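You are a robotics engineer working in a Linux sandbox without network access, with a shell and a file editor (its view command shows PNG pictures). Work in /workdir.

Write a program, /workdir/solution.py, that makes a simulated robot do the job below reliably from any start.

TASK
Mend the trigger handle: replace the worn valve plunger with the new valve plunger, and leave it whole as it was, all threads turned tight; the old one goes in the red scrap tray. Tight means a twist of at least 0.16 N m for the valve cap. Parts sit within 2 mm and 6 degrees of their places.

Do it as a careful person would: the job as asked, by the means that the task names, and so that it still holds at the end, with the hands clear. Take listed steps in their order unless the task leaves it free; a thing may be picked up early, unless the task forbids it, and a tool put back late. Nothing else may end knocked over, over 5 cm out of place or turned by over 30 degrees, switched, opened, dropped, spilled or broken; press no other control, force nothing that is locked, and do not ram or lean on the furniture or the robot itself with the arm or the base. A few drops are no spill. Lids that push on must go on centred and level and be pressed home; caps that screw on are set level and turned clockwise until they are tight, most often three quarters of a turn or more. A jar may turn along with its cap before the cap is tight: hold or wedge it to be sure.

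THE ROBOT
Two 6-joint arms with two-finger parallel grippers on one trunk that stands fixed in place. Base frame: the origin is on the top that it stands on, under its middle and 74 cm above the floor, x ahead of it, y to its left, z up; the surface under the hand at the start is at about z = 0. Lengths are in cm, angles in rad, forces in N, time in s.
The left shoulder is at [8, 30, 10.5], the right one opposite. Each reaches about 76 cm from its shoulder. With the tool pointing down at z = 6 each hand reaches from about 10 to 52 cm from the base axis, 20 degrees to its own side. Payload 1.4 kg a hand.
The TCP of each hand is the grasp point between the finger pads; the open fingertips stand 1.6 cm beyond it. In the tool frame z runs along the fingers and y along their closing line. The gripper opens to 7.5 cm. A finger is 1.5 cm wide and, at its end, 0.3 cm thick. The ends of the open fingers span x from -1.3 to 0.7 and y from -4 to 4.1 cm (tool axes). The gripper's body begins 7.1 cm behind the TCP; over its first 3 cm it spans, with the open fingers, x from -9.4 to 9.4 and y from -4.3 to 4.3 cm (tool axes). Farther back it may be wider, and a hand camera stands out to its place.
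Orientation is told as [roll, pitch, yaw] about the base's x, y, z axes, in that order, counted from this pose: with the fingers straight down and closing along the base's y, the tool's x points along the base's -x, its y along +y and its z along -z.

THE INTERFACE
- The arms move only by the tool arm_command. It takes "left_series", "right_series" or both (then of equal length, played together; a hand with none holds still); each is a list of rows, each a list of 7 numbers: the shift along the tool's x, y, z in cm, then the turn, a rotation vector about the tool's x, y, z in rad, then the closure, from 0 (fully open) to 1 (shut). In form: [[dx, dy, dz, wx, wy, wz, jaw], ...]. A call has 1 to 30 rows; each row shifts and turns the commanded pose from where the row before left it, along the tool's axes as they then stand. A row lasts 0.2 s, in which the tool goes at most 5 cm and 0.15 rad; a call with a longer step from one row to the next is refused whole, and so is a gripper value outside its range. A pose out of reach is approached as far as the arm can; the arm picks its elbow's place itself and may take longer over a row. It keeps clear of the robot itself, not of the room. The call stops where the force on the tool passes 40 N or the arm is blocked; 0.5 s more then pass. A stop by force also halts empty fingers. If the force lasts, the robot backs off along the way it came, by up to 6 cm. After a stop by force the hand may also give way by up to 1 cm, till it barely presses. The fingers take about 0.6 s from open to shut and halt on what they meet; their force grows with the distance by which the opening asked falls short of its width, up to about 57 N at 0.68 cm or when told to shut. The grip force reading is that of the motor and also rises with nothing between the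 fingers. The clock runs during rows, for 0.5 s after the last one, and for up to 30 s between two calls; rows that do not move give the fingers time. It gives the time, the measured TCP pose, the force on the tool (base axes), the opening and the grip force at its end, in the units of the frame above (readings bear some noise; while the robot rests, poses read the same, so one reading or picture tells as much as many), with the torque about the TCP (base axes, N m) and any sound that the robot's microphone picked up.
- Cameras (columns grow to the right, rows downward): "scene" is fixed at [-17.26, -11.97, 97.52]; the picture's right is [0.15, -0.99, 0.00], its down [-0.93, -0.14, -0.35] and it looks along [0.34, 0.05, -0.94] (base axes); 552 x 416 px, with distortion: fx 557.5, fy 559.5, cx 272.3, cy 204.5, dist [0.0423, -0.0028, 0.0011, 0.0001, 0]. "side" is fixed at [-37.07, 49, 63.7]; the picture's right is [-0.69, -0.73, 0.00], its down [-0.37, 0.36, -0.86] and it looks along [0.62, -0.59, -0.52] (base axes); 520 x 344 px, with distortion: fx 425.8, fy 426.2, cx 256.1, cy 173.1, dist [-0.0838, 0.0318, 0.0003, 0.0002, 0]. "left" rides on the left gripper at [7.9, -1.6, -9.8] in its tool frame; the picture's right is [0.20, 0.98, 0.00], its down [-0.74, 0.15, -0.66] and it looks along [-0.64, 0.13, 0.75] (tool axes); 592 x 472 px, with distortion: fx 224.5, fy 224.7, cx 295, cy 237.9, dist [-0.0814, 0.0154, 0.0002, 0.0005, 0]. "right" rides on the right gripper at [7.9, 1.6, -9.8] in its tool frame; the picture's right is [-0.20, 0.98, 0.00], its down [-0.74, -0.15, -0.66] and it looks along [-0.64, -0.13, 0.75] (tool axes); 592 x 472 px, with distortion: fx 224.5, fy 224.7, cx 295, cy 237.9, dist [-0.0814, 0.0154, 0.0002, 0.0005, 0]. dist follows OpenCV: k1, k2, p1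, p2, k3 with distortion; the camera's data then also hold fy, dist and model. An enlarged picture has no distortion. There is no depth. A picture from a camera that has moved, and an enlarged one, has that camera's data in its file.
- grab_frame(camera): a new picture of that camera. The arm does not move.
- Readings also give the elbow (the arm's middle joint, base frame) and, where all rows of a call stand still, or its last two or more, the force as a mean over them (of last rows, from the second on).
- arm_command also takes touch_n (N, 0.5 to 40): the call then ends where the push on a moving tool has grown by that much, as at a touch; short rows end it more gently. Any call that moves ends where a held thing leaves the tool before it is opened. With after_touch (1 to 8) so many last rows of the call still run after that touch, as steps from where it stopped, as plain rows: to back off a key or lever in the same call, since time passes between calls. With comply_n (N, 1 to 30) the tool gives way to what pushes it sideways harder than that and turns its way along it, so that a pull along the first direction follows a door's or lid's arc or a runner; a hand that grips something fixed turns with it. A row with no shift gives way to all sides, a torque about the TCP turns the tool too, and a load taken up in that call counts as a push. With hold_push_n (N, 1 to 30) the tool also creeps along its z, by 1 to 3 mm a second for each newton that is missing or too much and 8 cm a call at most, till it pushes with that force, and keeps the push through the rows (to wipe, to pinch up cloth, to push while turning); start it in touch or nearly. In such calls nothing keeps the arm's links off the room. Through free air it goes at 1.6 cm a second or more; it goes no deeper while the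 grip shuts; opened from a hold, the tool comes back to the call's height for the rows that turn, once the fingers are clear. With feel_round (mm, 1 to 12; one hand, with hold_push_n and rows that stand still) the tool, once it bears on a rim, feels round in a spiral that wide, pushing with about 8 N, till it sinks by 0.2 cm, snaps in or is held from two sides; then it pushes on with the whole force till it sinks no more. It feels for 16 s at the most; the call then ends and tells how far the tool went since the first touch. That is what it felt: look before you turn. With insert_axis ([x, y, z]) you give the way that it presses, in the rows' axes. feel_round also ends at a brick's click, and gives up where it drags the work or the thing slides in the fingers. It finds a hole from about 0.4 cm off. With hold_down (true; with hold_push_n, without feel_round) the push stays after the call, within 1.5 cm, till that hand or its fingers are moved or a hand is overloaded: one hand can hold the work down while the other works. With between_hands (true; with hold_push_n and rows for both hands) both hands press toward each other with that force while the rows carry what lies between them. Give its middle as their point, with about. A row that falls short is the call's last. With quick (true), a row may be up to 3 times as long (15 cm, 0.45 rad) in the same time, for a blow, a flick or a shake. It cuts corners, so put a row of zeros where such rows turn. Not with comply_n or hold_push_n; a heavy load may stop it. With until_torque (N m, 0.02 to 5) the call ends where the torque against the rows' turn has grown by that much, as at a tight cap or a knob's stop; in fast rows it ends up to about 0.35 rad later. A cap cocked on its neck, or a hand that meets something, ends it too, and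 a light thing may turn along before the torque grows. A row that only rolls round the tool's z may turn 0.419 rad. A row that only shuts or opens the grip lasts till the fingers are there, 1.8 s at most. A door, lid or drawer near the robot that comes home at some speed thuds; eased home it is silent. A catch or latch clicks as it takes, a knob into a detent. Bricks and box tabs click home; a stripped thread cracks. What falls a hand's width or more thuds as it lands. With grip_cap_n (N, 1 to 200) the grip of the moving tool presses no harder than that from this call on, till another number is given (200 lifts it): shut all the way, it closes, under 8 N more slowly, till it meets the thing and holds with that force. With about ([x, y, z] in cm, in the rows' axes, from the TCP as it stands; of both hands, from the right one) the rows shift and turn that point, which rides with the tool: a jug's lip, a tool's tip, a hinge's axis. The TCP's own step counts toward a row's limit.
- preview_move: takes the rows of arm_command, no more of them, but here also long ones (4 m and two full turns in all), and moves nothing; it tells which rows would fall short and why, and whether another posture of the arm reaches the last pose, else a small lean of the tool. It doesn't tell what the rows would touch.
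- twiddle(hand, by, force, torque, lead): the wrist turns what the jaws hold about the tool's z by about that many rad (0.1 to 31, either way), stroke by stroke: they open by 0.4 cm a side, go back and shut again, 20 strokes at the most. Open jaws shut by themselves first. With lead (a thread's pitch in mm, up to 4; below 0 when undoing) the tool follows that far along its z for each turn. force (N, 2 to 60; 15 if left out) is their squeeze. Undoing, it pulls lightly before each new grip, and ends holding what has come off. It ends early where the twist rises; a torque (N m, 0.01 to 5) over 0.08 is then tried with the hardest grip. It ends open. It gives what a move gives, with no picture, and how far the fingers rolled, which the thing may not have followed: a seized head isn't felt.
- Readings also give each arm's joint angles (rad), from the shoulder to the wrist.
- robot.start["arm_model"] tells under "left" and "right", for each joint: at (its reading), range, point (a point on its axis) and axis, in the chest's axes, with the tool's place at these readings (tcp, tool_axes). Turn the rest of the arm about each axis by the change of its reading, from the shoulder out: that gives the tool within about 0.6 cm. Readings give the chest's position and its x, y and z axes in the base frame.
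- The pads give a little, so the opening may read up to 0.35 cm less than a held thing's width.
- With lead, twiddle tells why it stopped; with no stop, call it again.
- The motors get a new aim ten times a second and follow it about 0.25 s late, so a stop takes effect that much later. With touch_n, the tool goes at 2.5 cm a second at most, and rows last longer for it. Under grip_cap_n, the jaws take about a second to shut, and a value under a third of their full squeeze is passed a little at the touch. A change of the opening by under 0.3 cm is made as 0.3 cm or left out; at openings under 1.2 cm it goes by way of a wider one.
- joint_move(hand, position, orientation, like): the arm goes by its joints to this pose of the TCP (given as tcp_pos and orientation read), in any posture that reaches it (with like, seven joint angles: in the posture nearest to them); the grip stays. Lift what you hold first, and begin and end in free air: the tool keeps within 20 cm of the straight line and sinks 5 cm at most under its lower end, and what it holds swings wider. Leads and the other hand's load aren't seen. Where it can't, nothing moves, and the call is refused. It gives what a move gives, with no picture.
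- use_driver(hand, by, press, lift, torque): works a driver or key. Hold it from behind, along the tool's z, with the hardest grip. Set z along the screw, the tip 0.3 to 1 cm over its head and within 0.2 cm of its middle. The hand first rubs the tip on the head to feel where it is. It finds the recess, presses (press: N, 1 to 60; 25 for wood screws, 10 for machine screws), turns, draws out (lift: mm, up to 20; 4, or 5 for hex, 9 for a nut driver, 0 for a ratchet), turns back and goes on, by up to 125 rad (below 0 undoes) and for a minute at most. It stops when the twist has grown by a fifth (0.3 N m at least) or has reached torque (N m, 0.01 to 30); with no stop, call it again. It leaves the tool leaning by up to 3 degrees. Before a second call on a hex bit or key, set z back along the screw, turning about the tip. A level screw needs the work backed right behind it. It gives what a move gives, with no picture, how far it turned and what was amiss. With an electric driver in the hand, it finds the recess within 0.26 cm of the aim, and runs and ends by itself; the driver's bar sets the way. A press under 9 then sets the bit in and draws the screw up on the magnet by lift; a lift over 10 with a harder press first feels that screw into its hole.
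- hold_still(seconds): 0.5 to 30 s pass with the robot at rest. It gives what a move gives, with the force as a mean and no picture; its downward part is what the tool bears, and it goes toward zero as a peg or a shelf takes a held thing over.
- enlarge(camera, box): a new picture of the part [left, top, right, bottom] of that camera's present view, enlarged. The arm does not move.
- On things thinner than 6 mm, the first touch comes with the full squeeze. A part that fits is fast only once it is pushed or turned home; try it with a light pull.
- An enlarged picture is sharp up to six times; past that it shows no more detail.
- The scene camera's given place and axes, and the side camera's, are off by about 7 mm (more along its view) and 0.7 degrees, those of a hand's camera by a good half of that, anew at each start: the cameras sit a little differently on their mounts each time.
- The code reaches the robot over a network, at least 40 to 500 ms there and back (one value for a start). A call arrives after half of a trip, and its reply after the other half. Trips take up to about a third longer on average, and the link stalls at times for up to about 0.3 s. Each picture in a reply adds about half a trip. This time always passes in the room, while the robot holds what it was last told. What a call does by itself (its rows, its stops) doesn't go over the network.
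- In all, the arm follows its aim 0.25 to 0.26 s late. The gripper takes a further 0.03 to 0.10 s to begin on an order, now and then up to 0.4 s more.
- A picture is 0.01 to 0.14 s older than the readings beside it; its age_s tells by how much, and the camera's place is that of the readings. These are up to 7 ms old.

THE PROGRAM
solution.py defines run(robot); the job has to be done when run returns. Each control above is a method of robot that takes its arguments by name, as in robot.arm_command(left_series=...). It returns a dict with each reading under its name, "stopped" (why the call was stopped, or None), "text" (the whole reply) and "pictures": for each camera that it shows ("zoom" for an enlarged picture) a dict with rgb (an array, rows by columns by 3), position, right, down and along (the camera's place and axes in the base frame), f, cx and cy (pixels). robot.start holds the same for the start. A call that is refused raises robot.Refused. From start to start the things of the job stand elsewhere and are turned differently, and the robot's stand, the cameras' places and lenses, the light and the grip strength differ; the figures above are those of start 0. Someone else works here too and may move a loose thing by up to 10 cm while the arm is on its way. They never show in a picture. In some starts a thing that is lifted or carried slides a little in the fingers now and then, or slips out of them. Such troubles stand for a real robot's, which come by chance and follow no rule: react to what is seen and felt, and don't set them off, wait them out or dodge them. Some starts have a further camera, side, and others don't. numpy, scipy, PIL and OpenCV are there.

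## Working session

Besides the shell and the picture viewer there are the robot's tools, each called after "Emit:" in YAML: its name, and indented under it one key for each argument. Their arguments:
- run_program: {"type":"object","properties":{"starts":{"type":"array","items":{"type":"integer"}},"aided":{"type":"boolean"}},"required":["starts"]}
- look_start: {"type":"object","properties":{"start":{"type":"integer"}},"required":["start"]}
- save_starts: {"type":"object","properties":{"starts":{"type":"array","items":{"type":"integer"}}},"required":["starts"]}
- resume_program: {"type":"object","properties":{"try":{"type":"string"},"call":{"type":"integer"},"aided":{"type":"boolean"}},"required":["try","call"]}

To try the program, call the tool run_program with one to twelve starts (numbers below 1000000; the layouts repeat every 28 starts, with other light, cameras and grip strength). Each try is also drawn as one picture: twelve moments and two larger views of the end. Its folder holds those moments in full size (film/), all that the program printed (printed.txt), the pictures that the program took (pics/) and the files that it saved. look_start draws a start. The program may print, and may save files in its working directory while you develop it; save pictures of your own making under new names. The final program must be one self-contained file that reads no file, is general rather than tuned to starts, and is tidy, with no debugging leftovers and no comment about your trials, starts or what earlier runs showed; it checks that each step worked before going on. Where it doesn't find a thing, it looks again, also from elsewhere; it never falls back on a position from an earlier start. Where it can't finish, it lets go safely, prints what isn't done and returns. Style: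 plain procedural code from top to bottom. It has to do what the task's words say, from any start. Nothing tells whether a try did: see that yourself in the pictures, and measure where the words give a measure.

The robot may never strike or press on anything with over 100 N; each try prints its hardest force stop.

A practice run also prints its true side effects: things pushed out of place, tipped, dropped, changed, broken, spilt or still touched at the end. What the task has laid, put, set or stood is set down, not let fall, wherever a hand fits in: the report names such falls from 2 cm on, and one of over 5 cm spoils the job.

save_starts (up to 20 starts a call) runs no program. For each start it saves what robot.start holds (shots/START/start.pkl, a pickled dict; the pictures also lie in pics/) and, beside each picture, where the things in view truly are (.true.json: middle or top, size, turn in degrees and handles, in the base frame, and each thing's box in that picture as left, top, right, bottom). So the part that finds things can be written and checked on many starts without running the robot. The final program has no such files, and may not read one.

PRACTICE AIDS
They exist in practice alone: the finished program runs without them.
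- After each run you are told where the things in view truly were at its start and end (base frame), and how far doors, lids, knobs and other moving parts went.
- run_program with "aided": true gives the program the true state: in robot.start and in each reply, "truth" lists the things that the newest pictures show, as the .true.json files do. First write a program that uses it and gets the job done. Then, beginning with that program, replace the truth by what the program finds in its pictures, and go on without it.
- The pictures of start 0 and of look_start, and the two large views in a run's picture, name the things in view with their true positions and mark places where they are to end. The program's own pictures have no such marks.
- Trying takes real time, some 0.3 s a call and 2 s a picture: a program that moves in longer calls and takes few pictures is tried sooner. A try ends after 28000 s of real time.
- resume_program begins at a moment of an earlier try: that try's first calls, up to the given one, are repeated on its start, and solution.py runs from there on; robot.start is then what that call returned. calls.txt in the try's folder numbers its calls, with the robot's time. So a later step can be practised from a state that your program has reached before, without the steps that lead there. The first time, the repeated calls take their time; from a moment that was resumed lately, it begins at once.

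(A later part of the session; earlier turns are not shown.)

```bash
cd /workdir; ls -la src dev dev/src_ctx3; wc -l src/*.py; cat dev/build.sh; cat src/a_base.py
```

```text
dev:
total 931708
drwxr-xr-x 3 agent agent      4096 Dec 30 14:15 .
drwxr-xr-x 8 agent agent      4096 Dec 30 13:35 ..
-rw-r--r-- 1 agent agent 725758849 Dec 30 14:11 C12.pkl
-rw-r--r-- 1 agent agent  71756616 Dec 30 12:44 D.pkl
-rw-r--r-- 1 agent agent  72539098 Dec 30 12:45 D2.pkl
-rw-r--r-- 1 agent agent  72577745 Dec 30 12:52 D3.pkl
-rw-r--r-- 1 agent agent      1805 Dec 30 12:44 ba.py
-rw-r--r-- 1 agent agent      3078 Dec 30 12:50 ba2.py
-rwxr-xr-x 1 agent agent       188 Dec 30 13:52 build.sh
-rw-r--r-- 1 agent agent     15326 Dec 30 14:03 fing.pkl
-rw-r--r-- 1 agent agent     15714 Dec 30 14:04 fing2.pkl
-rw-r--r-- 1 agent agent      5499 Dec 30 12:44 fx.py
-rw-r--r-- 1 agent agent      3386 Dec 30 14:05 g21.pkl
-rw-r--r-- 1 agent agent      3386 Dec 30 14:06 g22.pkl
-rw-r--r-- 1 agent agent      3866 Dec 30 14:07 g23.pkl
-rw-r--r-- 1 agent agent      1681 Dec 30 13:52 harness.py
-rw-r--r-- 1 agent agent       772 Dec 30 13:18 lay.py
-rw-r--r-- 1 agent agent      4736 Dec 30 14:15 ld.py
-rw-r--r-- 1 agent agent      8133 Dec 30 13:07 lib0.py
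-rw-r--r-- 1 agent agent   2051092 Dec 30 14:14 m.png
-rw-r--r-- 1 agent agent       541 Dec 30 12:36 mont.py
-rw-r--r-- 1 agent agent       522 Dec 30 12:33 ov.py
-rw-r--r-- 1 agent agent       433 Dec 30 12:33 sheet.py
-rw-r--r-- 1 agent agent   2962061 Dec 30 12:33 sheet_scene_0.png
-rw-r--r-- 1 agent agent   3103170 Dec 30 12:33 sheet_scene_18.png
-rw-r--r-- 1 agent agent   2988332 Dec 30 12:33 sheet_scene_9.png
drwxr-xr-x 2 agent agent      4096 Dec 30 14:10 src_ctx3
-rw-r--r-- 1 agent agent       709 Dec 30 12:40 t1.py
-rw-r--r-- 1 agent agent      1381 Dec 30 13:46 t10.py
-rw-r--r-- 1 agent agent      1010 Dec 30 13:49 t11.py
-rw-r--r-- 1 agent agent       226 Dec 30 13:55 t12.py
-rw-r--r-- 1 agent agent       879 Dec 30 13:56 t13.py
-rw-r--r-- 1 agent agent       616 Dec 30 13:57 t14.py
-rw-r--r-- 1 agent agent       532 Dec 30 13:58 t15.py
-rw-r--r-- 1 agent agent       563 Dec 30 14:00 t16.py
-rw-r--r-- 1 agent agent       615 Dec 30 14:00 t17.py
-rw-r--r-- 1 agent agent      2464 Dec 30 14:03 t18.py
-rw-r--r-- 1 agent agent       780 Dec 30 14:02 t19.py
-rw-r--r-- 1 agent agent       532 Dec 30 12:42 t2.py
-rw-r--r-- 1 agent agent      2136 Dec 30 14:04 t20.py
-rw-r--r-- 1 agent agent      5058 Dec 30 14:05 t21.py
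-rw-r--r-- 1 agent agent      5655 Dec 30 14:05 t22.py
-rw-r--r-- 1 agent agent      5927 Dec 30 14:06 t23.py
-rw-r--r-- 1 agent agent      1307 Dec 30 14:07 t24.py
-rw-r--r-- 1 agent agent       345 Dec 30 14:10 t25.py
-rw-r--r-- 1 agent agent       543 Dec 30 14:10 t26.py
-rw-r--r-- 1 agent agent      1607 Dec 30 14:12 t27.py
-rw-r--r-- 1 agent agent       916 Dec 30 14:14 t28.py
-rw-r--r-- 1 agent agent      1038 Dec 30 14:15 t29.py
-rw-r--r-- 1 agent agent       970 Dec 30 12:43 t3.py
-rw-r--r-- 1 agent agent       899 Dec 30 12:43 t4.py
-rw-r--r-- 1 agent agent       969 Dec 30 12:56 t5.py
-rw-r--r-- 1 agent agent       934 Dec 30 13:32 t6.py
-rw-r--r-- 1 agent agent      2351 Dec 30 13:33 t7.py
-rw-r--r-- 1 agent agent      1334 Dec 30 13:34 t8.py
-rw-r--r-- 1 agent agent       844 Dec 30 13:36 t9.py
-rw-r--r-- 1 agent agent     60973 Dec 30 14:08 tools.pkl
-rw-r--r-- 1 agent agent      1289 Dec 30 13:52 x1.py

dev/src_ctx3:
total 60
drwxr-xr-x 2 agent agent  4096 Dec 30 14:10 .
drwxr-xr-x 3 agent agent  4096 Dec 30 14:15 ..
-rw-r--r-- 1 agent agent 10586 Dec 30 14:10 a_base.py
-rw-r--r-- 1 agent agent  3763 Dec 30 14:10 b_survey.py
-rw-r--r-- 1 agent agent 11594 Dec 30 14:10 c_motion.py
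-rw-r--r-- 1 agent agent 10123 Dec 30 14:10 d_edges.py
-rw-r--r-- 1 agent agent  4885 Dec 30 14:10 e_calib.py
-rw-r--r-- 1 agent agent  1236 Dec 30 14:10 f_find.py

src:
total 64
drwxr-xr-x 2 agent agent  4096 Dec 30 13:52 .
drwxr-xr-x 8 agent agent  4096 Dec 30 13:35 ..
-rw-r--r-- 1 agent agent 11097 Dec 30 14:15 a_base.py
-rw-r--r-- 1 agent agent  3763 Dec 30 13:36 b_survey.py
-rw-r--r-- 1 agent agent 12044 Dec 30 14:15 c_motion.py
-rw-r--r-- 1 agent agent 13011 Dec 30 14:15 d_edges.py
-rw-r--r-- 1 agent agent  6223 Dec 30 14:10 e_calib.py
-rw-r--r-- 1 agent agent  2424 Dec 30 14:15 f_find.py
  253 src/a_base.py
   68 src/b_survey.py
  261 src/c_motion.py
  219 src/d_edges.py
  124 src/e_calib.py
   47 src/f_find.py
  972 total
#!/bin/bash
cd /workdir
if [ -z "$1" ]; then cat src/*.py > solution.py; else cat src/*.py dev/harness.py "$@" > solution.py; fi
python -c "compile(open('solution.py').read(),'s','exec')"
"""Mend the trigger handle: change the valve plunger and screw the cap down again.

Lengths are in cm and angles in rad. A pose is a 4 x 4 matrix in the base frame; a posture holds the six joint
angles of an arm. The handle's frame lies on the bench under the valve, with x toward the white tube.
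"""
from types import SimpleNamespace

import cv2
import numpy as np
from scipy.optimize import least_squares
from scipy.spatial.transform import Rotation

JOINTS = [0, 1, 3, 4, 5, 6]             # the readings that belong to the six real joints
DOWN = np.diag([-1.0, 1.0, -1.0])       # the tool's axes with the fingers straight down
UP = np.array([0.0, 0.0, 1.0])


class Unfinished(Exception):
    """A step could not be done."""


# ---------------------------------------------------------------- geometry

def turn(vector):
    return cv2.Rodrigues(np.asarray(vector, float))[0]


def rotvec(matrix):
    return Rotation.from_matrix(matrix).as_rotvec()


def frame(position, axes=np.eye(3)):
    pose = np.eye(4)
    pose[:3, :3], pose[:3, 3] = axes, position
    return pose


def flat(x, y, yaw):
    return frame([x, y, 0], turn([0, 0, yaw]))


def inverse(pose):
    return frame(-pose[:3, :3].T @ pose[:3, 3], pose[:3, :3].T)


def carry(pose, points):
    return np.asarray(points, float) @ pose[:3, :3].T + pose[:3, 3]


def nudge(step):
    """The pose of a small step: three shifts, then a rotation vector."""
    return frame(step[:3], turn(step[3:6]))


def step_of(pose):
    return np.r_[pose[:3, 3], rotvec(pose[:3, :3])]


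def raised(pose, height):
    return frame(height * UP) @ pose


def orthonormal(matrix):
    u, _, vt = np.linalg.svd(np.array(matrix, float))
    return u @ vt


def lattice(*axes):
    return np.stack(np.meshgrid(*axes, indexing="ij"), -1).reshape(-1, len(axes)).astype(float)


def ramp(value, low, high):
    return np.clip((value - low) / (high - low), 0, 1)


def wrap(angle):
    return (angle + np.pi) % (2 * np.pi) - np.pi


# ---------------------------------------------------------------- the arms' kinematics and bulk

def make_chain(zero, points, axes, tool):
    """An arm's joint axes and tool as they stand at the posture called zero."""
    return SimpleNamespace(zero=zero, points=points, axes=axes, tool=tool,
                           cross=np.array([np.cross(np.eye(3), axis) for axis in axes]))


def make_arm(start, hand):
    """An arm has two chains: one that gives its readings, and one, to be calibrated, that gives its true place."""
    model = start["arm_model"][hand]
    chest = frame(start["chest position"], orthonormal(start["chest axes"]).T)
    axes = np.array(model["axis"])[JOINTS] @ chest[:3, :3].T
    chain = make_chain(np.array(model["at"])[JOINTS], carry(chest, np.array(model["point"])[JOINTS]),
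                       axes / np.linalg.norm(axes, axis=1)[:, None],
                       chest @ frame(model["tcp"], orthonormal(model["tool_axes"]).T))
    arm = SimpleNamespace(hand=hand, read=chain, true=chain, limits=np.array(model["range"])[JOINTS],
                          heading=np.zeros(6), jaw=0.0, held=None, hold=None,
                          band=np.outer([-1, 1], [0.008, 0.015, 0.017, 0.013, 0.009, 0.013]))
    take_readings(arm, start)
    arm.command = arm.tcp
    arm.camera = inverse(arm.tcp) @ make_view(start["pictures"][hand]).pose
    return arm


def take_readings(arm, reply):
    axes = Rotation.from_euler("xyz", reply[arm.hand + "_orientation"]).as_matrix() @ DOWN
    arm.tcp = frame(reply[arm.hand + "_tcp_pos"], axes)
    arm.angles = solve(arm.read, arm.tcp, np.array(reply[arm.hand + "_joint angles"])[JOINTS])[0]
    arm.gap = reply[arm.hand + "_finger_gap"]
    arm.force = np.array(reply[arm.hand + "_wrist_force"])
    arm.torque = np.array(reply[arm.hand + "_torque"])


def links(chain, postures):
    """How far each of the six links has moved from where the chain has it, for one posture or many."""
    angle = (np.asarray(postures) - chain.zero)[..., None, None]
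    moves = np.zeros(angle.shape[:-2] + (4, 4))
    moves[..., :3, :3] = np.eye(3) + np.sin(angle) * chain.cross + (1 - np.cos(angle)) * (chain.cross @ chain.cross)
    moves[..., :3, 3] = chain.points - (moves[..., :3, :3] @ chain.points[..., None])[..., 0]
    moves[..., 3, 3] = 1
    for i in range(1, 6):
        moves[..., i, :, :] = moves[..., i - 1, :, :] @ moves[..., i, :, :]
    return moves


def tool_pose(chain, posture):
    return links(chain, posture)[..., 5, :, :] @ chain.tool


def solve(chain, pose, posture):
    """The posture near the given one that has the tool at the pose, and whether there is one."""
    posture = np.array(posture, float)
    for _ in range(40):
        moves = links(chain, posture)
        now = moves[5] @ chain.tool
        error = np.r_[pose[:3, 3] - now[:3, 3], 20 * cv2.Rodrigues(pose[:3, :3] @ now[:3, :3].T)[0].ravel()]
        if np.linalg.norm(error) < 1e-3:
            break
        axes = (moves[:, :3, :3] @ chain.axes[..., None])[..., 0]
        points = (moves[:, :3, :3] @ chain.points[..., None])[..., 0] + moves[:, :3, 3]
        jacobian = np.c_[np.cross(axes, now[:3, 3] - points), 20 * axes].T
        change = np.linalg.solve(jacobian.T @ jacobian + 0.05 * np.eye(6), jacobian.T @ error)
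        posture += change * min(1, 0.4 / np.abs(change).max())
    return posture, np.linalg.norm(error) < 0.02


def gripper_spheres(arm, gap):
    """Spheres (x, y, z, radius) in the tool frame that cover the gripper and its camera."""
    spheres = [(-4.4, 0, -11, 3.4), (-4.4, 0, -16, 3.4), (2, 0, -11.3, 1.2),
               (7.9, 1.6 if arm.hand == "right" else -1.6, -10, 1.9)]
    spheres += [(x, y, -7.3, 1.6) for x in (-8, -4.4, -0.8) for y in (-4, 0, 4)]
    for rise, back in ((0.3, -0.4), (1.6, -1), (3.2, -2.4), (4.8, -4.2), (6.8, -8.4)):
        half = 0.2 + 0.15 * rise
        for x in np.linspace(0.5 - half, back, 2 + int(-back / 2)):
            spheres += [(x, side * (gap / 2 + half), 1.6 - rise, half + 0.1) for side in (-1, 1)]
    return np.array(spheres)


UPPER_ARM, HAND, FINGERS = slice(0, 8), slice(17, None), slice(30, None)     # among the spheres of an arm


def arm_spheres(arm, postures, gap, load=()):
    """Centres (posture, sphere, xyz) and radii of spheres that cover the arm, with the load's spheres last."""
    chain = arm.true
    shoulder, elbow, wrist, swivel = chain.points[1:5]
    top = elbow + 5.8 * np.cross(wrist - elbow, chain.axes[2]) / np.linalg.norm(wrist - elbow)
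    hand = np.vstack([gripper_spheres(arm, gap), *load])
    groups = [(1, [(*shoulder + t * (elbow - shoulder), 3.4) for t in np.linspace(0, 0.85, 7)] + [(*elbow, 5)]),
              (2, [(*top + t * (wrist - top), 3.6) for t in np.linspace(0, 1, 7)] + [(*top, 5)]),
              (3, [(*swivel + 1.8 * np.sign(chain.axes[4] @ (swivel - wrist)) * chain.axes[4], 3.8)]),
              (5, np.c_[carry(chain.tool, hand[:, :3]), hand[:, 3]])]
    link = np.concatenate([[i] * len(group) for i, group in groups])
    spheres = np.vstack([group for _, group in groups])
    moves = links(chain, np.atleast_2d(postures))[:, link]
    return (moves[..., :3, :3] @ spheres[:, :3, None])[..., 0] + moves[..., :3, 3], spheres[:, 3]


# ---------------------------------------------------------------- pictures

def make_view(picture):
    """A picture with its camera's pose (x right, y down, z along) and lens."""
    axes = orthonormal([picture["right"], picture["down"], picture["along"]]).T
    lens = np.array([[picture["f"], 0, picture["cx"]], [0, picture.get("fy", picture["f"]), picture["cy"]], [0, 0, 1]])
    return SimpleNamespace(rgb=picture["rgb"], pose=frame(picture["position"], axes), lens=lens,
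                           dist=np.array(picture.get("dist", np.zeros(5)), float), maps=None, robot=None, grip=None)


def to_pixels(view, local):
    """Pixels of points in the camera's frame; those behind the camera or far aside land off the picture."""
    depth = np.maximum(local[..., 2], 1e-3)
    x, y = local[..., 0] / depth, local[..., 1] / depth
    k1, k2, p1, p2, k3 = view.dist
    r2 = np.minimum(x * x + y * y, 5)
    gain = 1 + r2 * (k1 + r2 * (k2 + r2 * k3))
    x, y = x * gain + p2 * r2 + 2 * x * (p1 * y + p2 * x), y * gain + p1 * r2 + 2 * y * (p1 * y + p2 * x)
    pixels = np.stack([view.lens[0, 0] * x + view.lens[0, 2], view.lens[1, 1] * y + view.lens[1, 2]], -1)
    return np.where((r2 < 5)[..., None], pixels, -1e3)


def project(view, points):
    return to_pixels(view, carry(inverse(view.pose), points))


def on_level(view, pixels, height):
    """Where the rays of these pixels meet a level plane."""
    plain = cv2.undistortPointsIter(np.array(pixels, float).reshape(-1, 1, 2), view.lens, view.dist, None, None,
                                    (cv2.TERM_CRITERIA_COUNT, 20, 0)).reshape(-1, 2)
    rays = np.c_[plain, np.ones(len(plain))] @ view.pose[:3, :3].T
    return view.pose[:3, 3] + rays * ((height - view.pose[2, 3]) / np.minimum(rays[:, 2], -1e-3))[:, None]


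def pixel_index(view, pixels):
    """Row and column of each pixel, and whether it lies in the picture."""
    size = np.array(view.rgb.shape[1::-1])
    index = np.clip(np.rint(pixels), 0, size - 1).astype(int)
    return index[..., 1], index[..., 0], ((pixels > 0) & (pixels < size - 1)).all(-1)


GREEN, WHITE, ORANGE, YELLOW, RED, BLUE, DARK = range(7)


def colour_maps(view):
    """How well each pixel agrees with each of the named colours, from 0 to 1."""
    if view.maps is None:
        rgb = cv2.GaussianBlur(view.rgb.astype(np.float32), (0, 0), 0.6)
        hue, saturation, value = np.moveaxis(cv2.cvtColor(rgb, cv2.COLOR_RGB2HSV), 2, 0)

        def tone(middle, width, least):
            near = ramp(width - np.abs((hue - middle + 180) % 360 - 180), -2, 2)
            return near * ramp(saturation, 0.75 * least, 1.25 * least) * ramp(value, 25, 45)

        green = tone(150, 28, 0.15)
        bench = np.median(value[green > 0.5]) if (green > 0.5).mean() > 0.02 else 100
        white = ramp(-saturation, -0.22, -0.14) * ramp(value, 0.8 * bench, 1.15 * bench)
        dark = ramp(-saturation, -0.35, -0.25) * ramp(-value, -1.0 * bench, -0.7 * bench)
        view.maps = np.stack([green, white, tone(20, 10, 0.35), tone(48, 13, 0.45), tone(0, 10, 0.42),
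                              tone(218, 24, 0.42), dark], -1).astype(np.float32)
    return view.maps


def robot_depth(view, arms):
    """For each pixel, how far off the nearest part of an arm is."""
    depth = np.full(view.rgb.shape[:2], 1e3, np.float32)
    spheres = [arm_spheres(arm, arm.angles, arm.gap) for arm in arms]
    local = carry(inverse(view.pose), np.vstack([centres[0] for centres, _ in spheres]))
    radii = np.concatenate([radii for _, radii in spheres])
    for i in np.argsort(-local[:, 2]):
        if local[i, 2] > radii[i] + 2:
            centre = np.clip(to_pixels(view, local[i]), -9e3, 9e3).astype(int)
            size = int(view.lens[0, 0] * (radii[i] + 0.008 * local[i, 2]) / local[i, 2])
            cv2.circle(depth, tuple(centre.tolist()), size, float(local[i, 2] - radii[i]), -1)
    return depth
```

```bash
cd /workdir; cat src/b_survey.py src/c_motion.py
```

```text
# ---------------------------------------------------------------- finding the big things

def probes(*groups):
    """Rows of x, y, z, colour, weight: where a thing shows a colour, or (weight below 0) does not."""
    return np.vstack([np.c_[points, np.tile([colour, weight / len(points)], (len(points), 1))]
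                      for points, colour, weight in groups])


def on_leaflet(places):
    """Points on the leaflet's leaning face, from (across, share of its height)."""
    places = np.asarray(places, float)
    return np.c_[places[:, 0], 15.1 * places[:, 1] - 9.65, 26.5 * places[:, 1]]


HANDLE_PROBES = probes(
    ([[0, 0, 8.2]], YELLOW, 2), (lattice([-0.7, 0.7], [-0.7, 0.7], [8.2]), YELLOW, 2),
    (lattice([-3, 3], [-3, 3], [8.2]), YELLOW, -1), (lattice(np.arange(-10.5, -2.9, 1.5), [0], [5]), ORANGE, 4),
    (lattice([-16, -9, -5, 2, 9, 11], [-2.2, 2.2], [0.8]), WHITE, 2), (lattice([-13.5, 6.1], [-1, 1], [5.6]), DARK, 1),
    (lattice([-15, -8, 0, 9], [-5, 5], [0]), GREEN, 1), (lattice([-15, -8, 0, 9], [-6, 6], [0]), WHITE, -3))
TRAY_PROBES = probes(
    ([[0, 0, 1.5]], RED, 1), (lattice([-6, -3, 0, 3, 6], [-4, 0, 4], [2]), RED, 6),
    (lattice([-8.5, 8.5], [-3, 0, 3], [2]), RED, -2), (lattice([-5, 0, 5], [-6.5, 6.5], [2]), RED, -2))
LEAFLET_FACE = on_leaflet(lattice(np.linspace(-20, 20, 9), [0.04, 0.4, 0.8, 0.96]))
LEAFLET_PRINT = on_leaflet([[-19, 0.11], [-17, 0.1], [-4, 0.59], [-2, 0.56], [8.5, 0.57], [10.5, 0.54], [-2, 0.28]])
LEAFLET_PROBES = probes(
    (on_leaflet([[0, 0.4]]), GREEN, -0.1), (LEAFLET_FACE, WHITE, 5), (LEAFLET_FACE, GREEN, -8),
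    (LEAFLET_PRINT, ORANGE, 4), (LEAFLET_PRINT, WHITE, -5),
    (lattice(np.linspace(-20, 20, 9), [-10.7, -13], [0]), GREEN, 3),
    (lattice(np.linspace(-20, 20, 9), [-10.7], [0]), WHITE, -2),
    (on_leaflet(lattice([-22, 22], [0.05, 0.2, 0.35, 0.5])), GREEN, 2))


def agreement(views, marks, places):
    """How well the views bear out a thing at each place (x, y, yaw): about 1 for each view that shows it whole."""
    cos, sin = np.cos(places[:, 2:]), np.sin(places[:, 2:])
    points = np.stack([places[:, :1] + cos * marks[:, 0] - sin * marks[:, 1],
                       places[:, 1:2] + sin * marks[:, 0] + cos * marks[:, 1], 0 * cos + marks[:, 2]], -1)
    total = np.zeros(len(places))
    for view in views:
        local = carry(inverse(view.pose), points)
        row, column, seen = pixel_index(view, to_pixels(view, local))
        seen &= local[..., 2] < view.robot[row, column]
        total += (colour_maps(view)[row, column, marks[:, 3].astype(int)] * seen) @ marks[:, 4]
    return total / np.abs(marks[marks[:, 4] > 0, 4]).sum()


def locate(views, marks, pitch, middle=(30, 0), reach=80):
    """The place (x, y, yaw) that fits the views best, and its score. The first mark must lie over the origin."""
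    spots = lattice(np.arange(-reach, reach, pitch), np.arange(-reach, reach, pitch), [0]) + [*middle, 0]
    if marks[0, 4] > 0:
        spots = spots[agreement(views, marks[:1], spots) > 0.3]
    else:
        spots = spots[spots[:, 0] > 0]
    if not len(spots):
        return None, 0
    places = np.vstack([spots + [0, 0, yaw] for yaw in np.arange(0, 2 * np.pi, np.pi / 12)])
    scores = np.concatenate([agreement(views, marks, part) for part in np.array_split(places, len(places) // 3000 + 1)])
    best, best_score = None, 0
    for place in places[np.argsort(-scores)[:25]]:
        for scale in (0.6, 0.4, 0.2):
            near = place + lattice(*[np.arange(-2, 3)] * 3) * scale * [pitch, pitch, 0.2]
            scores = agreement(views, marks, near)
            place = near[scores >= scores.max() - 0.01].mean(0)
        if scores.max() > best_score:
            best, best_score = place, scores.max()
    return best, best_score


# ---------------------------------------------------------------- keeping clear

LOW = 4.5       # things on the bench that are not looked for are no higher than this


def box(pose, low, high):
    low, high = np.array(low, float), np.array(high, float)
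    return inverse(pose @ frame((low + high) / 2)), (high - low) / 2


def obstacles(job):
    """For each thing: how far to keep off it, and boxes that cover it."""
    foot = [box(flat(0, 0, yaw), [-5, -2.2, 0], [5, 2.2, 4.2]) for yaw in (0, 1.05, 2.1)]
    found = {"foot": (1.5, foot), "post": (5, [box(np.eye(4), [-3, -3, 0], [3, 3, 11]),
                                               box(frame(11 * UP, turn([0, -0.35, 0])), [-2, -2, 0], [2, 2, 80])])}
    for name, pose in job.places.items():
        if name == "handle":
            found[name] = 1.5, [box(pose, [-17.9, -3, 0], [12.2, 3, 1]), box(pose, [-17.3, -1.6, 0], [13.2, 1.6, 6.1]),
                                *(box(pose, [x - 0.8, -2.5, 0], [x + 0.8, 2.5, 6.1]) for x in CLAMPS)]
            found["valve"] = 1.5, [box(pose, [-1.4, -1.4, 0], [1.4, 1.4, job.valve_top])]
        elif name == "leaflet":
            face = pose @ frame([0, -9.65, 0], turn([-0.518, 0, 0]))
            found[name] = 4, [box(face, [-21, 0, 0], [21, 0.6, 30.5]), box(pose, [-21, -9.65, 0], [21, 9.65, 0.6]),
                              box(pose, [-10, -1, 0], [10, 9, 15])]
        elif name == "tray":
            found[name] = 1.5, [box(pose, [x - a, y - b, 0], [x + a, y + b, 3]) for x, y, a, b in
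                                ((-6.8, 0, 0.2, 5), (6.8, 0, 0.2, 5), (0, -4.8, 7, 0.2), (0, 4.8, 7, 0.2))]
        else:
            radius, height = SIZES[name]
            found[name] = 2.5, [box(pose, [-radius, -radius, 0], [radius, radius, height])]
    return found


def box_distance(boxes, points):
    gaps = np.array([np.abs(carry(into, points)) - half for into, half in boxes])
    return (np.linalg.norm(np.maximum(gaps, 0), axis=-1) + np.minimum(gaps.max(-1), 0)).min(0)


def crowding(job, postures, floor=LOW, ignore=(), gap=None):
    """For each posture: a cost that grows as the arm nears things, and its least distance from them.

    Only the fingers and their load may go below the height of low things, down to the floor.
    """
    arm, other = job.arm, job.other
    load = []
    if arm.held:
        radius, height = SIZES[arm.held]
        axis = carry(arm.hold, lattice([0], [0], [radius, height / 2, height - radius]))
        load = [np.c_[axis, [radius] * 3]]
    centres, radii = arm_spheres(arm, postures, arm.gap if gap is None else gap, load)
    rooms = [(margin, box_distance(boxes, centres) - radii)
             for name, (margin, boxes) in obstacles(job).items() if name not in ignore]
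    heights = centres[..., 2] - radii
    rooms += [(0.5, heights[:, HAND.start:FINGERS.start] - LOW), (0.5, heights[:, FINGERS] - floor)]
    stand = [box(flat(*arm.true.points[0, :2], 0), [-3.5, -3.5, 0], [3.5, 3.5, 12])]
    rooms.append((1.5, box_distance(stand, centres[:, HAND]) - radii[HAND]))
    upper = np.linalg.norm(centres[:, HAND, None] - centres[:, None, UPPER_ARM], axis=-1) - radii[UPPER_ARM]
    rooms.append((1.5, upper.min(-1) - radii[HAND]))
    far, far_radii = arm_spheres(other, other.angles, other.gap)
    far, far_radii = far[0, far_radii > 1.5], far_radii[far_radii > 1.5]
    big = radii > 1.5
    rooms.append((8, (np.linalg.norm(centres[:, big, None] - far, axis=-1) - far_radii).min(-1) - radii[big]))
    cost = sum((np.maximum(1 - room / margin, 0) ** 2).sum(1) for margin, room in rooms)
    return cost, np.min([room.min(1) for _, room in rooms], 0)


def bearing(arm, point):
    x, y = point[:2] - arm.true.points[0, :2]
    return np.arctan2(y, x)


def aimed(arm, point, roll=0.0, lean=0.0):
    """The tool at a point, rolled from the arm's own bearing, its fingers leaning outward from straight down."""
    return frame(point, turn([0, 0, bearing(arm, point)]) @ turn([0, -lean, 0]) @ turn([0, 0, roll]) @ DOWN)


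def reach(arm, pose, seed=None):
    """The posture that has the tool at the pose, or None where the joints cannot take it."""
    if seed is None:
        seed = [bearing(arm, pose[:3, 3]), 0.3, 1.4, 1.0, 1.57, 0]
    posture, solved = solve(arm.true, pose, seed)
    posture[5] = wrap(posture[5])
    room = np.minimum(posture - arm.limits[:, 0], arm.limits[:, 1] - posture)
    return posture if solved and (room > [0.05, 0.05, 0.1, 0.03, 0.05, 0.1]).all() else None


def leaned(arm, pose, pivot=(0, 0, 0), seed=None):
    """The posture for a pose, with the tool leaning outward about one of its points as far as the wrist needs."""
    about, across = frame(carry(pose, pivot)), turn([0, 0, bearing(arm, pose[:3, 3])]) @ [0, -1, 0]
    for lean in 0.01 * np.arange(11) ** 2:
        posture = reach(arm, about @ frame([0, 0, 0], turn(lean * across)) @ inverse(about) @ pose, seed)
        if posture is not None:
            return posture
    return None


def through(postures, pace=0.06):
    """Evenly spaced postures along the straight legs between the given ones."""
    legs = [np.linspace(a, b, 2 + int(np.abs((b - a) * [1, 1, 1, 0.5, 0.5, 0.5]).max() / pace))[1:]
            for a, b in zip(postures, postures[1:])]
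    return np.vstack(legs)


def plan(job, goal, floor):
    """The least crowded way from the present posture to the goal: straight, or by way of a drawn-in arm."""
    arm = job.arm
    start = arm.angles
    ends_cost, ends_room = crowding(job, [start, goal], floor)

    def rate(way):
        steps = through(way)
        cost, room = crowding(job, steps, floor)
        return 0.03 * len(steps) + np.maximum(cost - ends_cost.max(), 0).sum(), room.min()

    ways = [[start, goal]]
    rates = [rate(ways[0])]
    if rates[0][0] > 0.03 * len(through(ways[0])) + 0.05:
        for radius, height, lean in ((15, 15, 0.1), (20, 20, 0.3), (28, 15, 0.1), (26, 25, 0.5), (36, 20, 0.4)):
            drawn = reach(arm, aimed(arm, arm.true.points[0] * [1, 1, 0] + [radius, 0, height], 0, lean))
            if drawn is None:
                continue
            for roll in (start[5], goal[5], -1.4, 0, 1.4):
                first, last = (np.r_[end[0], drawn[1:5], roll] for end in (start, goal))
                for vias in ([first], [last], [(first + last) / 2], [first, last]):
                    ways.append([start, *vias, goal])
                    rates.append(rate(ways[-1]))
    best = int(np.argmin([cost for cost, _ in rates]))
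    if rates[best][1] < min(ends_room.min(), 0) - 1:
        raise Unfinished("the arm found no free way")
    return through(ways[best], 0.1)


# ---------------------------------------------------------------- moving

PLAY = np.array([-0.0026, 0, 0, 0, 0, 0])       # how far a link stays behind its motor, by its last way of turning


def tool_now(arm):
    return tool_pose(arm.true, arm.angles + PLAY * arm.heading)


def slack_of(arm):
    """How far each joint's command lies beyond its reading."""
    return solve(arm.read, arm.command, arm.angles)[0] - arm.angles


def note(job, reply):
    arm, before = job.arm, job.arm.angles
    take_readings(arm, reply)
    arm.heading = np.where(np.abs(arm.angles - before) > 0.002, np.sign(arm.angles - before), arm.heading)
    if reply["stopped"] or "commanded pose is now" in reply["text"]:
        arm.command = arm.tcp
        return False
    return True


def send(job, commands, rest=1, **options):
    """Command these joint readings in turn; False where the call was stopped."""
    arm, rows = job.arm, []
    for posture in commands:
        goal = tool_pose(arm.read, np.clip(posture, arm.limits[:, 0] + 0.005, arm.limits[:, 1] - 0.005))
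        step = step_of(inverse(arm.command) @ goal)
        for left in range(1 + int(max(np.linalg.norm(step[:3]) / 4, np.linalg.norm(step[3:]) / 0.145)), 0, -1):
            step = step_of(inverse(arm.command) @ goal) / left
            row = np.r_[np.round(step[:3], 2), np.round(step[3:], 3)]
            arm.command = arm.command @ nudge(row)
            rows.append([*row.tolist(), arm.jaw])
    rows += [[0, 0, 0, 0, 0, 0, arm.jaw]] * rest
    for first in range(0, len(rows), 30):
        if not note(job, job.robot.arm_command(**{arm.hand + "_series": rows[first:first + 30]}, **options)):
            return False
    return True


def learn_slack(arm, last_way):
    """A joint that has just run freely rests at one edge of its slack."""
    slack = slack_of(arm)
    for joint in np.flatnonzero(last_way):
        edge = int(last_way[joint] > 0)
        miss = np.clip(slack[joint] - arm.band[edge, joint], -0.02, 0.02)
        arm.band[edge, joint] += 0.7 * miss
        arm.band[1 - edge, joint] -= 0.35 * miss
    middle, half = arm.band.mean(0), np.clip((arm.band[1] - arm.band[0]) / 2, 0.003, 0.035)
    arm.band = np.array([middle - half, middle + half])


def follow(job, postures, free=True, **options):
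    """Run through postures, each command leading its joint by the slack that it has to take up."""
    arm = job.arm
    angles, slack, commands = arm.angles, np.clip(slack_of(arm), *arm.band), []
    for posture in postures:
        change = posture - angles
        slack = np.clip(slack + 8 * change, *arm.band)
        angles = angles + change
        commands.append(angles + slack)
    done = send(job, commands, **options)
    if done and free:
        learn_slack(arm, np.sign(change) * (np.abs(change) > 0.006))
    return done


def settle(job, pose, within=0.06, tries=6):
    """Bring the tool to the pose by small corrections of single joints; tells how far off it stays."""
    arm = job.arm
    goal = solve(arm.true, pose, arm.angles)[0]
    for _ in range(tries):
        off = step_of(inverse(pose) @ tool_now(arm))
        if np.linalg.norm(off[:3] * [1, 1, 0.5]) < within and np.linalg.norm(off[3:]) < 0.12 * within:
            break
        before, slack = arm.angles, slack_of(arm)
        error = goal - PLAY * arm.heading - arm.angles
        moving = np.abs(error) > within * np.array([0.018, 0.022, 0.022, 0.03, 0.03, 0.1])
        ahead = np.where(error > 0, np.maximum(arm.band[1], slack), np.minimum(arm.band[0], slack))
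        resting = (slack + arm.band.mean(0)) / 2
        if not send(job, [arm.angles + np.where(moving, error + np.clip(ahead, -0.06, 0.06), resting)]):
            break
        learn_slack(arm, np.sign(error) * moving * (np.sign(error) * (arm.angles - before) > 0.001))
    return np.linalg.norm(tool_now(arm)[:3, 3] - pose[:3, 3])


def straight(job, pose, pace=0.6, free=True, **options):
    """Take the tool along a straight line to the pose."""
    arm = job.arm
    start, postures = tool_now(arm), [arm.angles]
    step = step_of(inverse(start) @ pose)
    count = 1 + int(max(np.linalg.norm(step[:3]) / pace, np.linalg.norm(step[3:]) / 0.12))
    for i in range(1, count + 1):
        postures.append(solve(arm.true, start @ nudge(step * i / count), postures[-1])[0])
    return follow(job, postures[1:], free, **options)


def rise(job, height):
    """Take the tool straight up to a height, or as near to it as the wrist allows."""
    arm = job.arm
    now = tool_now(arm)
    for lift in np.arange(height - now[2, 3], 0.2, -0.4):
        if reach(arm, raised(now, lift), arm.angles) is not None:
            return straight(job, raised(now, lift), 0.8)
    return True


def travel(job, goal, floor=LOW):
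    """Go to a posture through free air; a stop on the way is followed by a new plan."""
    for _ in range(3):
        if follow(job, plan(job, goal, floor)) or np.abs(job.arm.angles - goal).max() < 0.04:
            return
    raise Unfinished("the arm was stopped on its way")


def set_jaw(job, gap, force=None):
    """Open the fingers to a gap, or with a force shut them on what lies between."""
    arm = job.arm
    arm.jaw = round(float(np.clip(1 - gap / 7.5, 0, 1)), 3)
    send(job, [], 2, **({"grip_cap_n": force} if force else {}))


def relax(job):
    """Take the push off the joints without moving them."""
    send(job, [job.arm.angles + job.arm.band.mean(0)])
```

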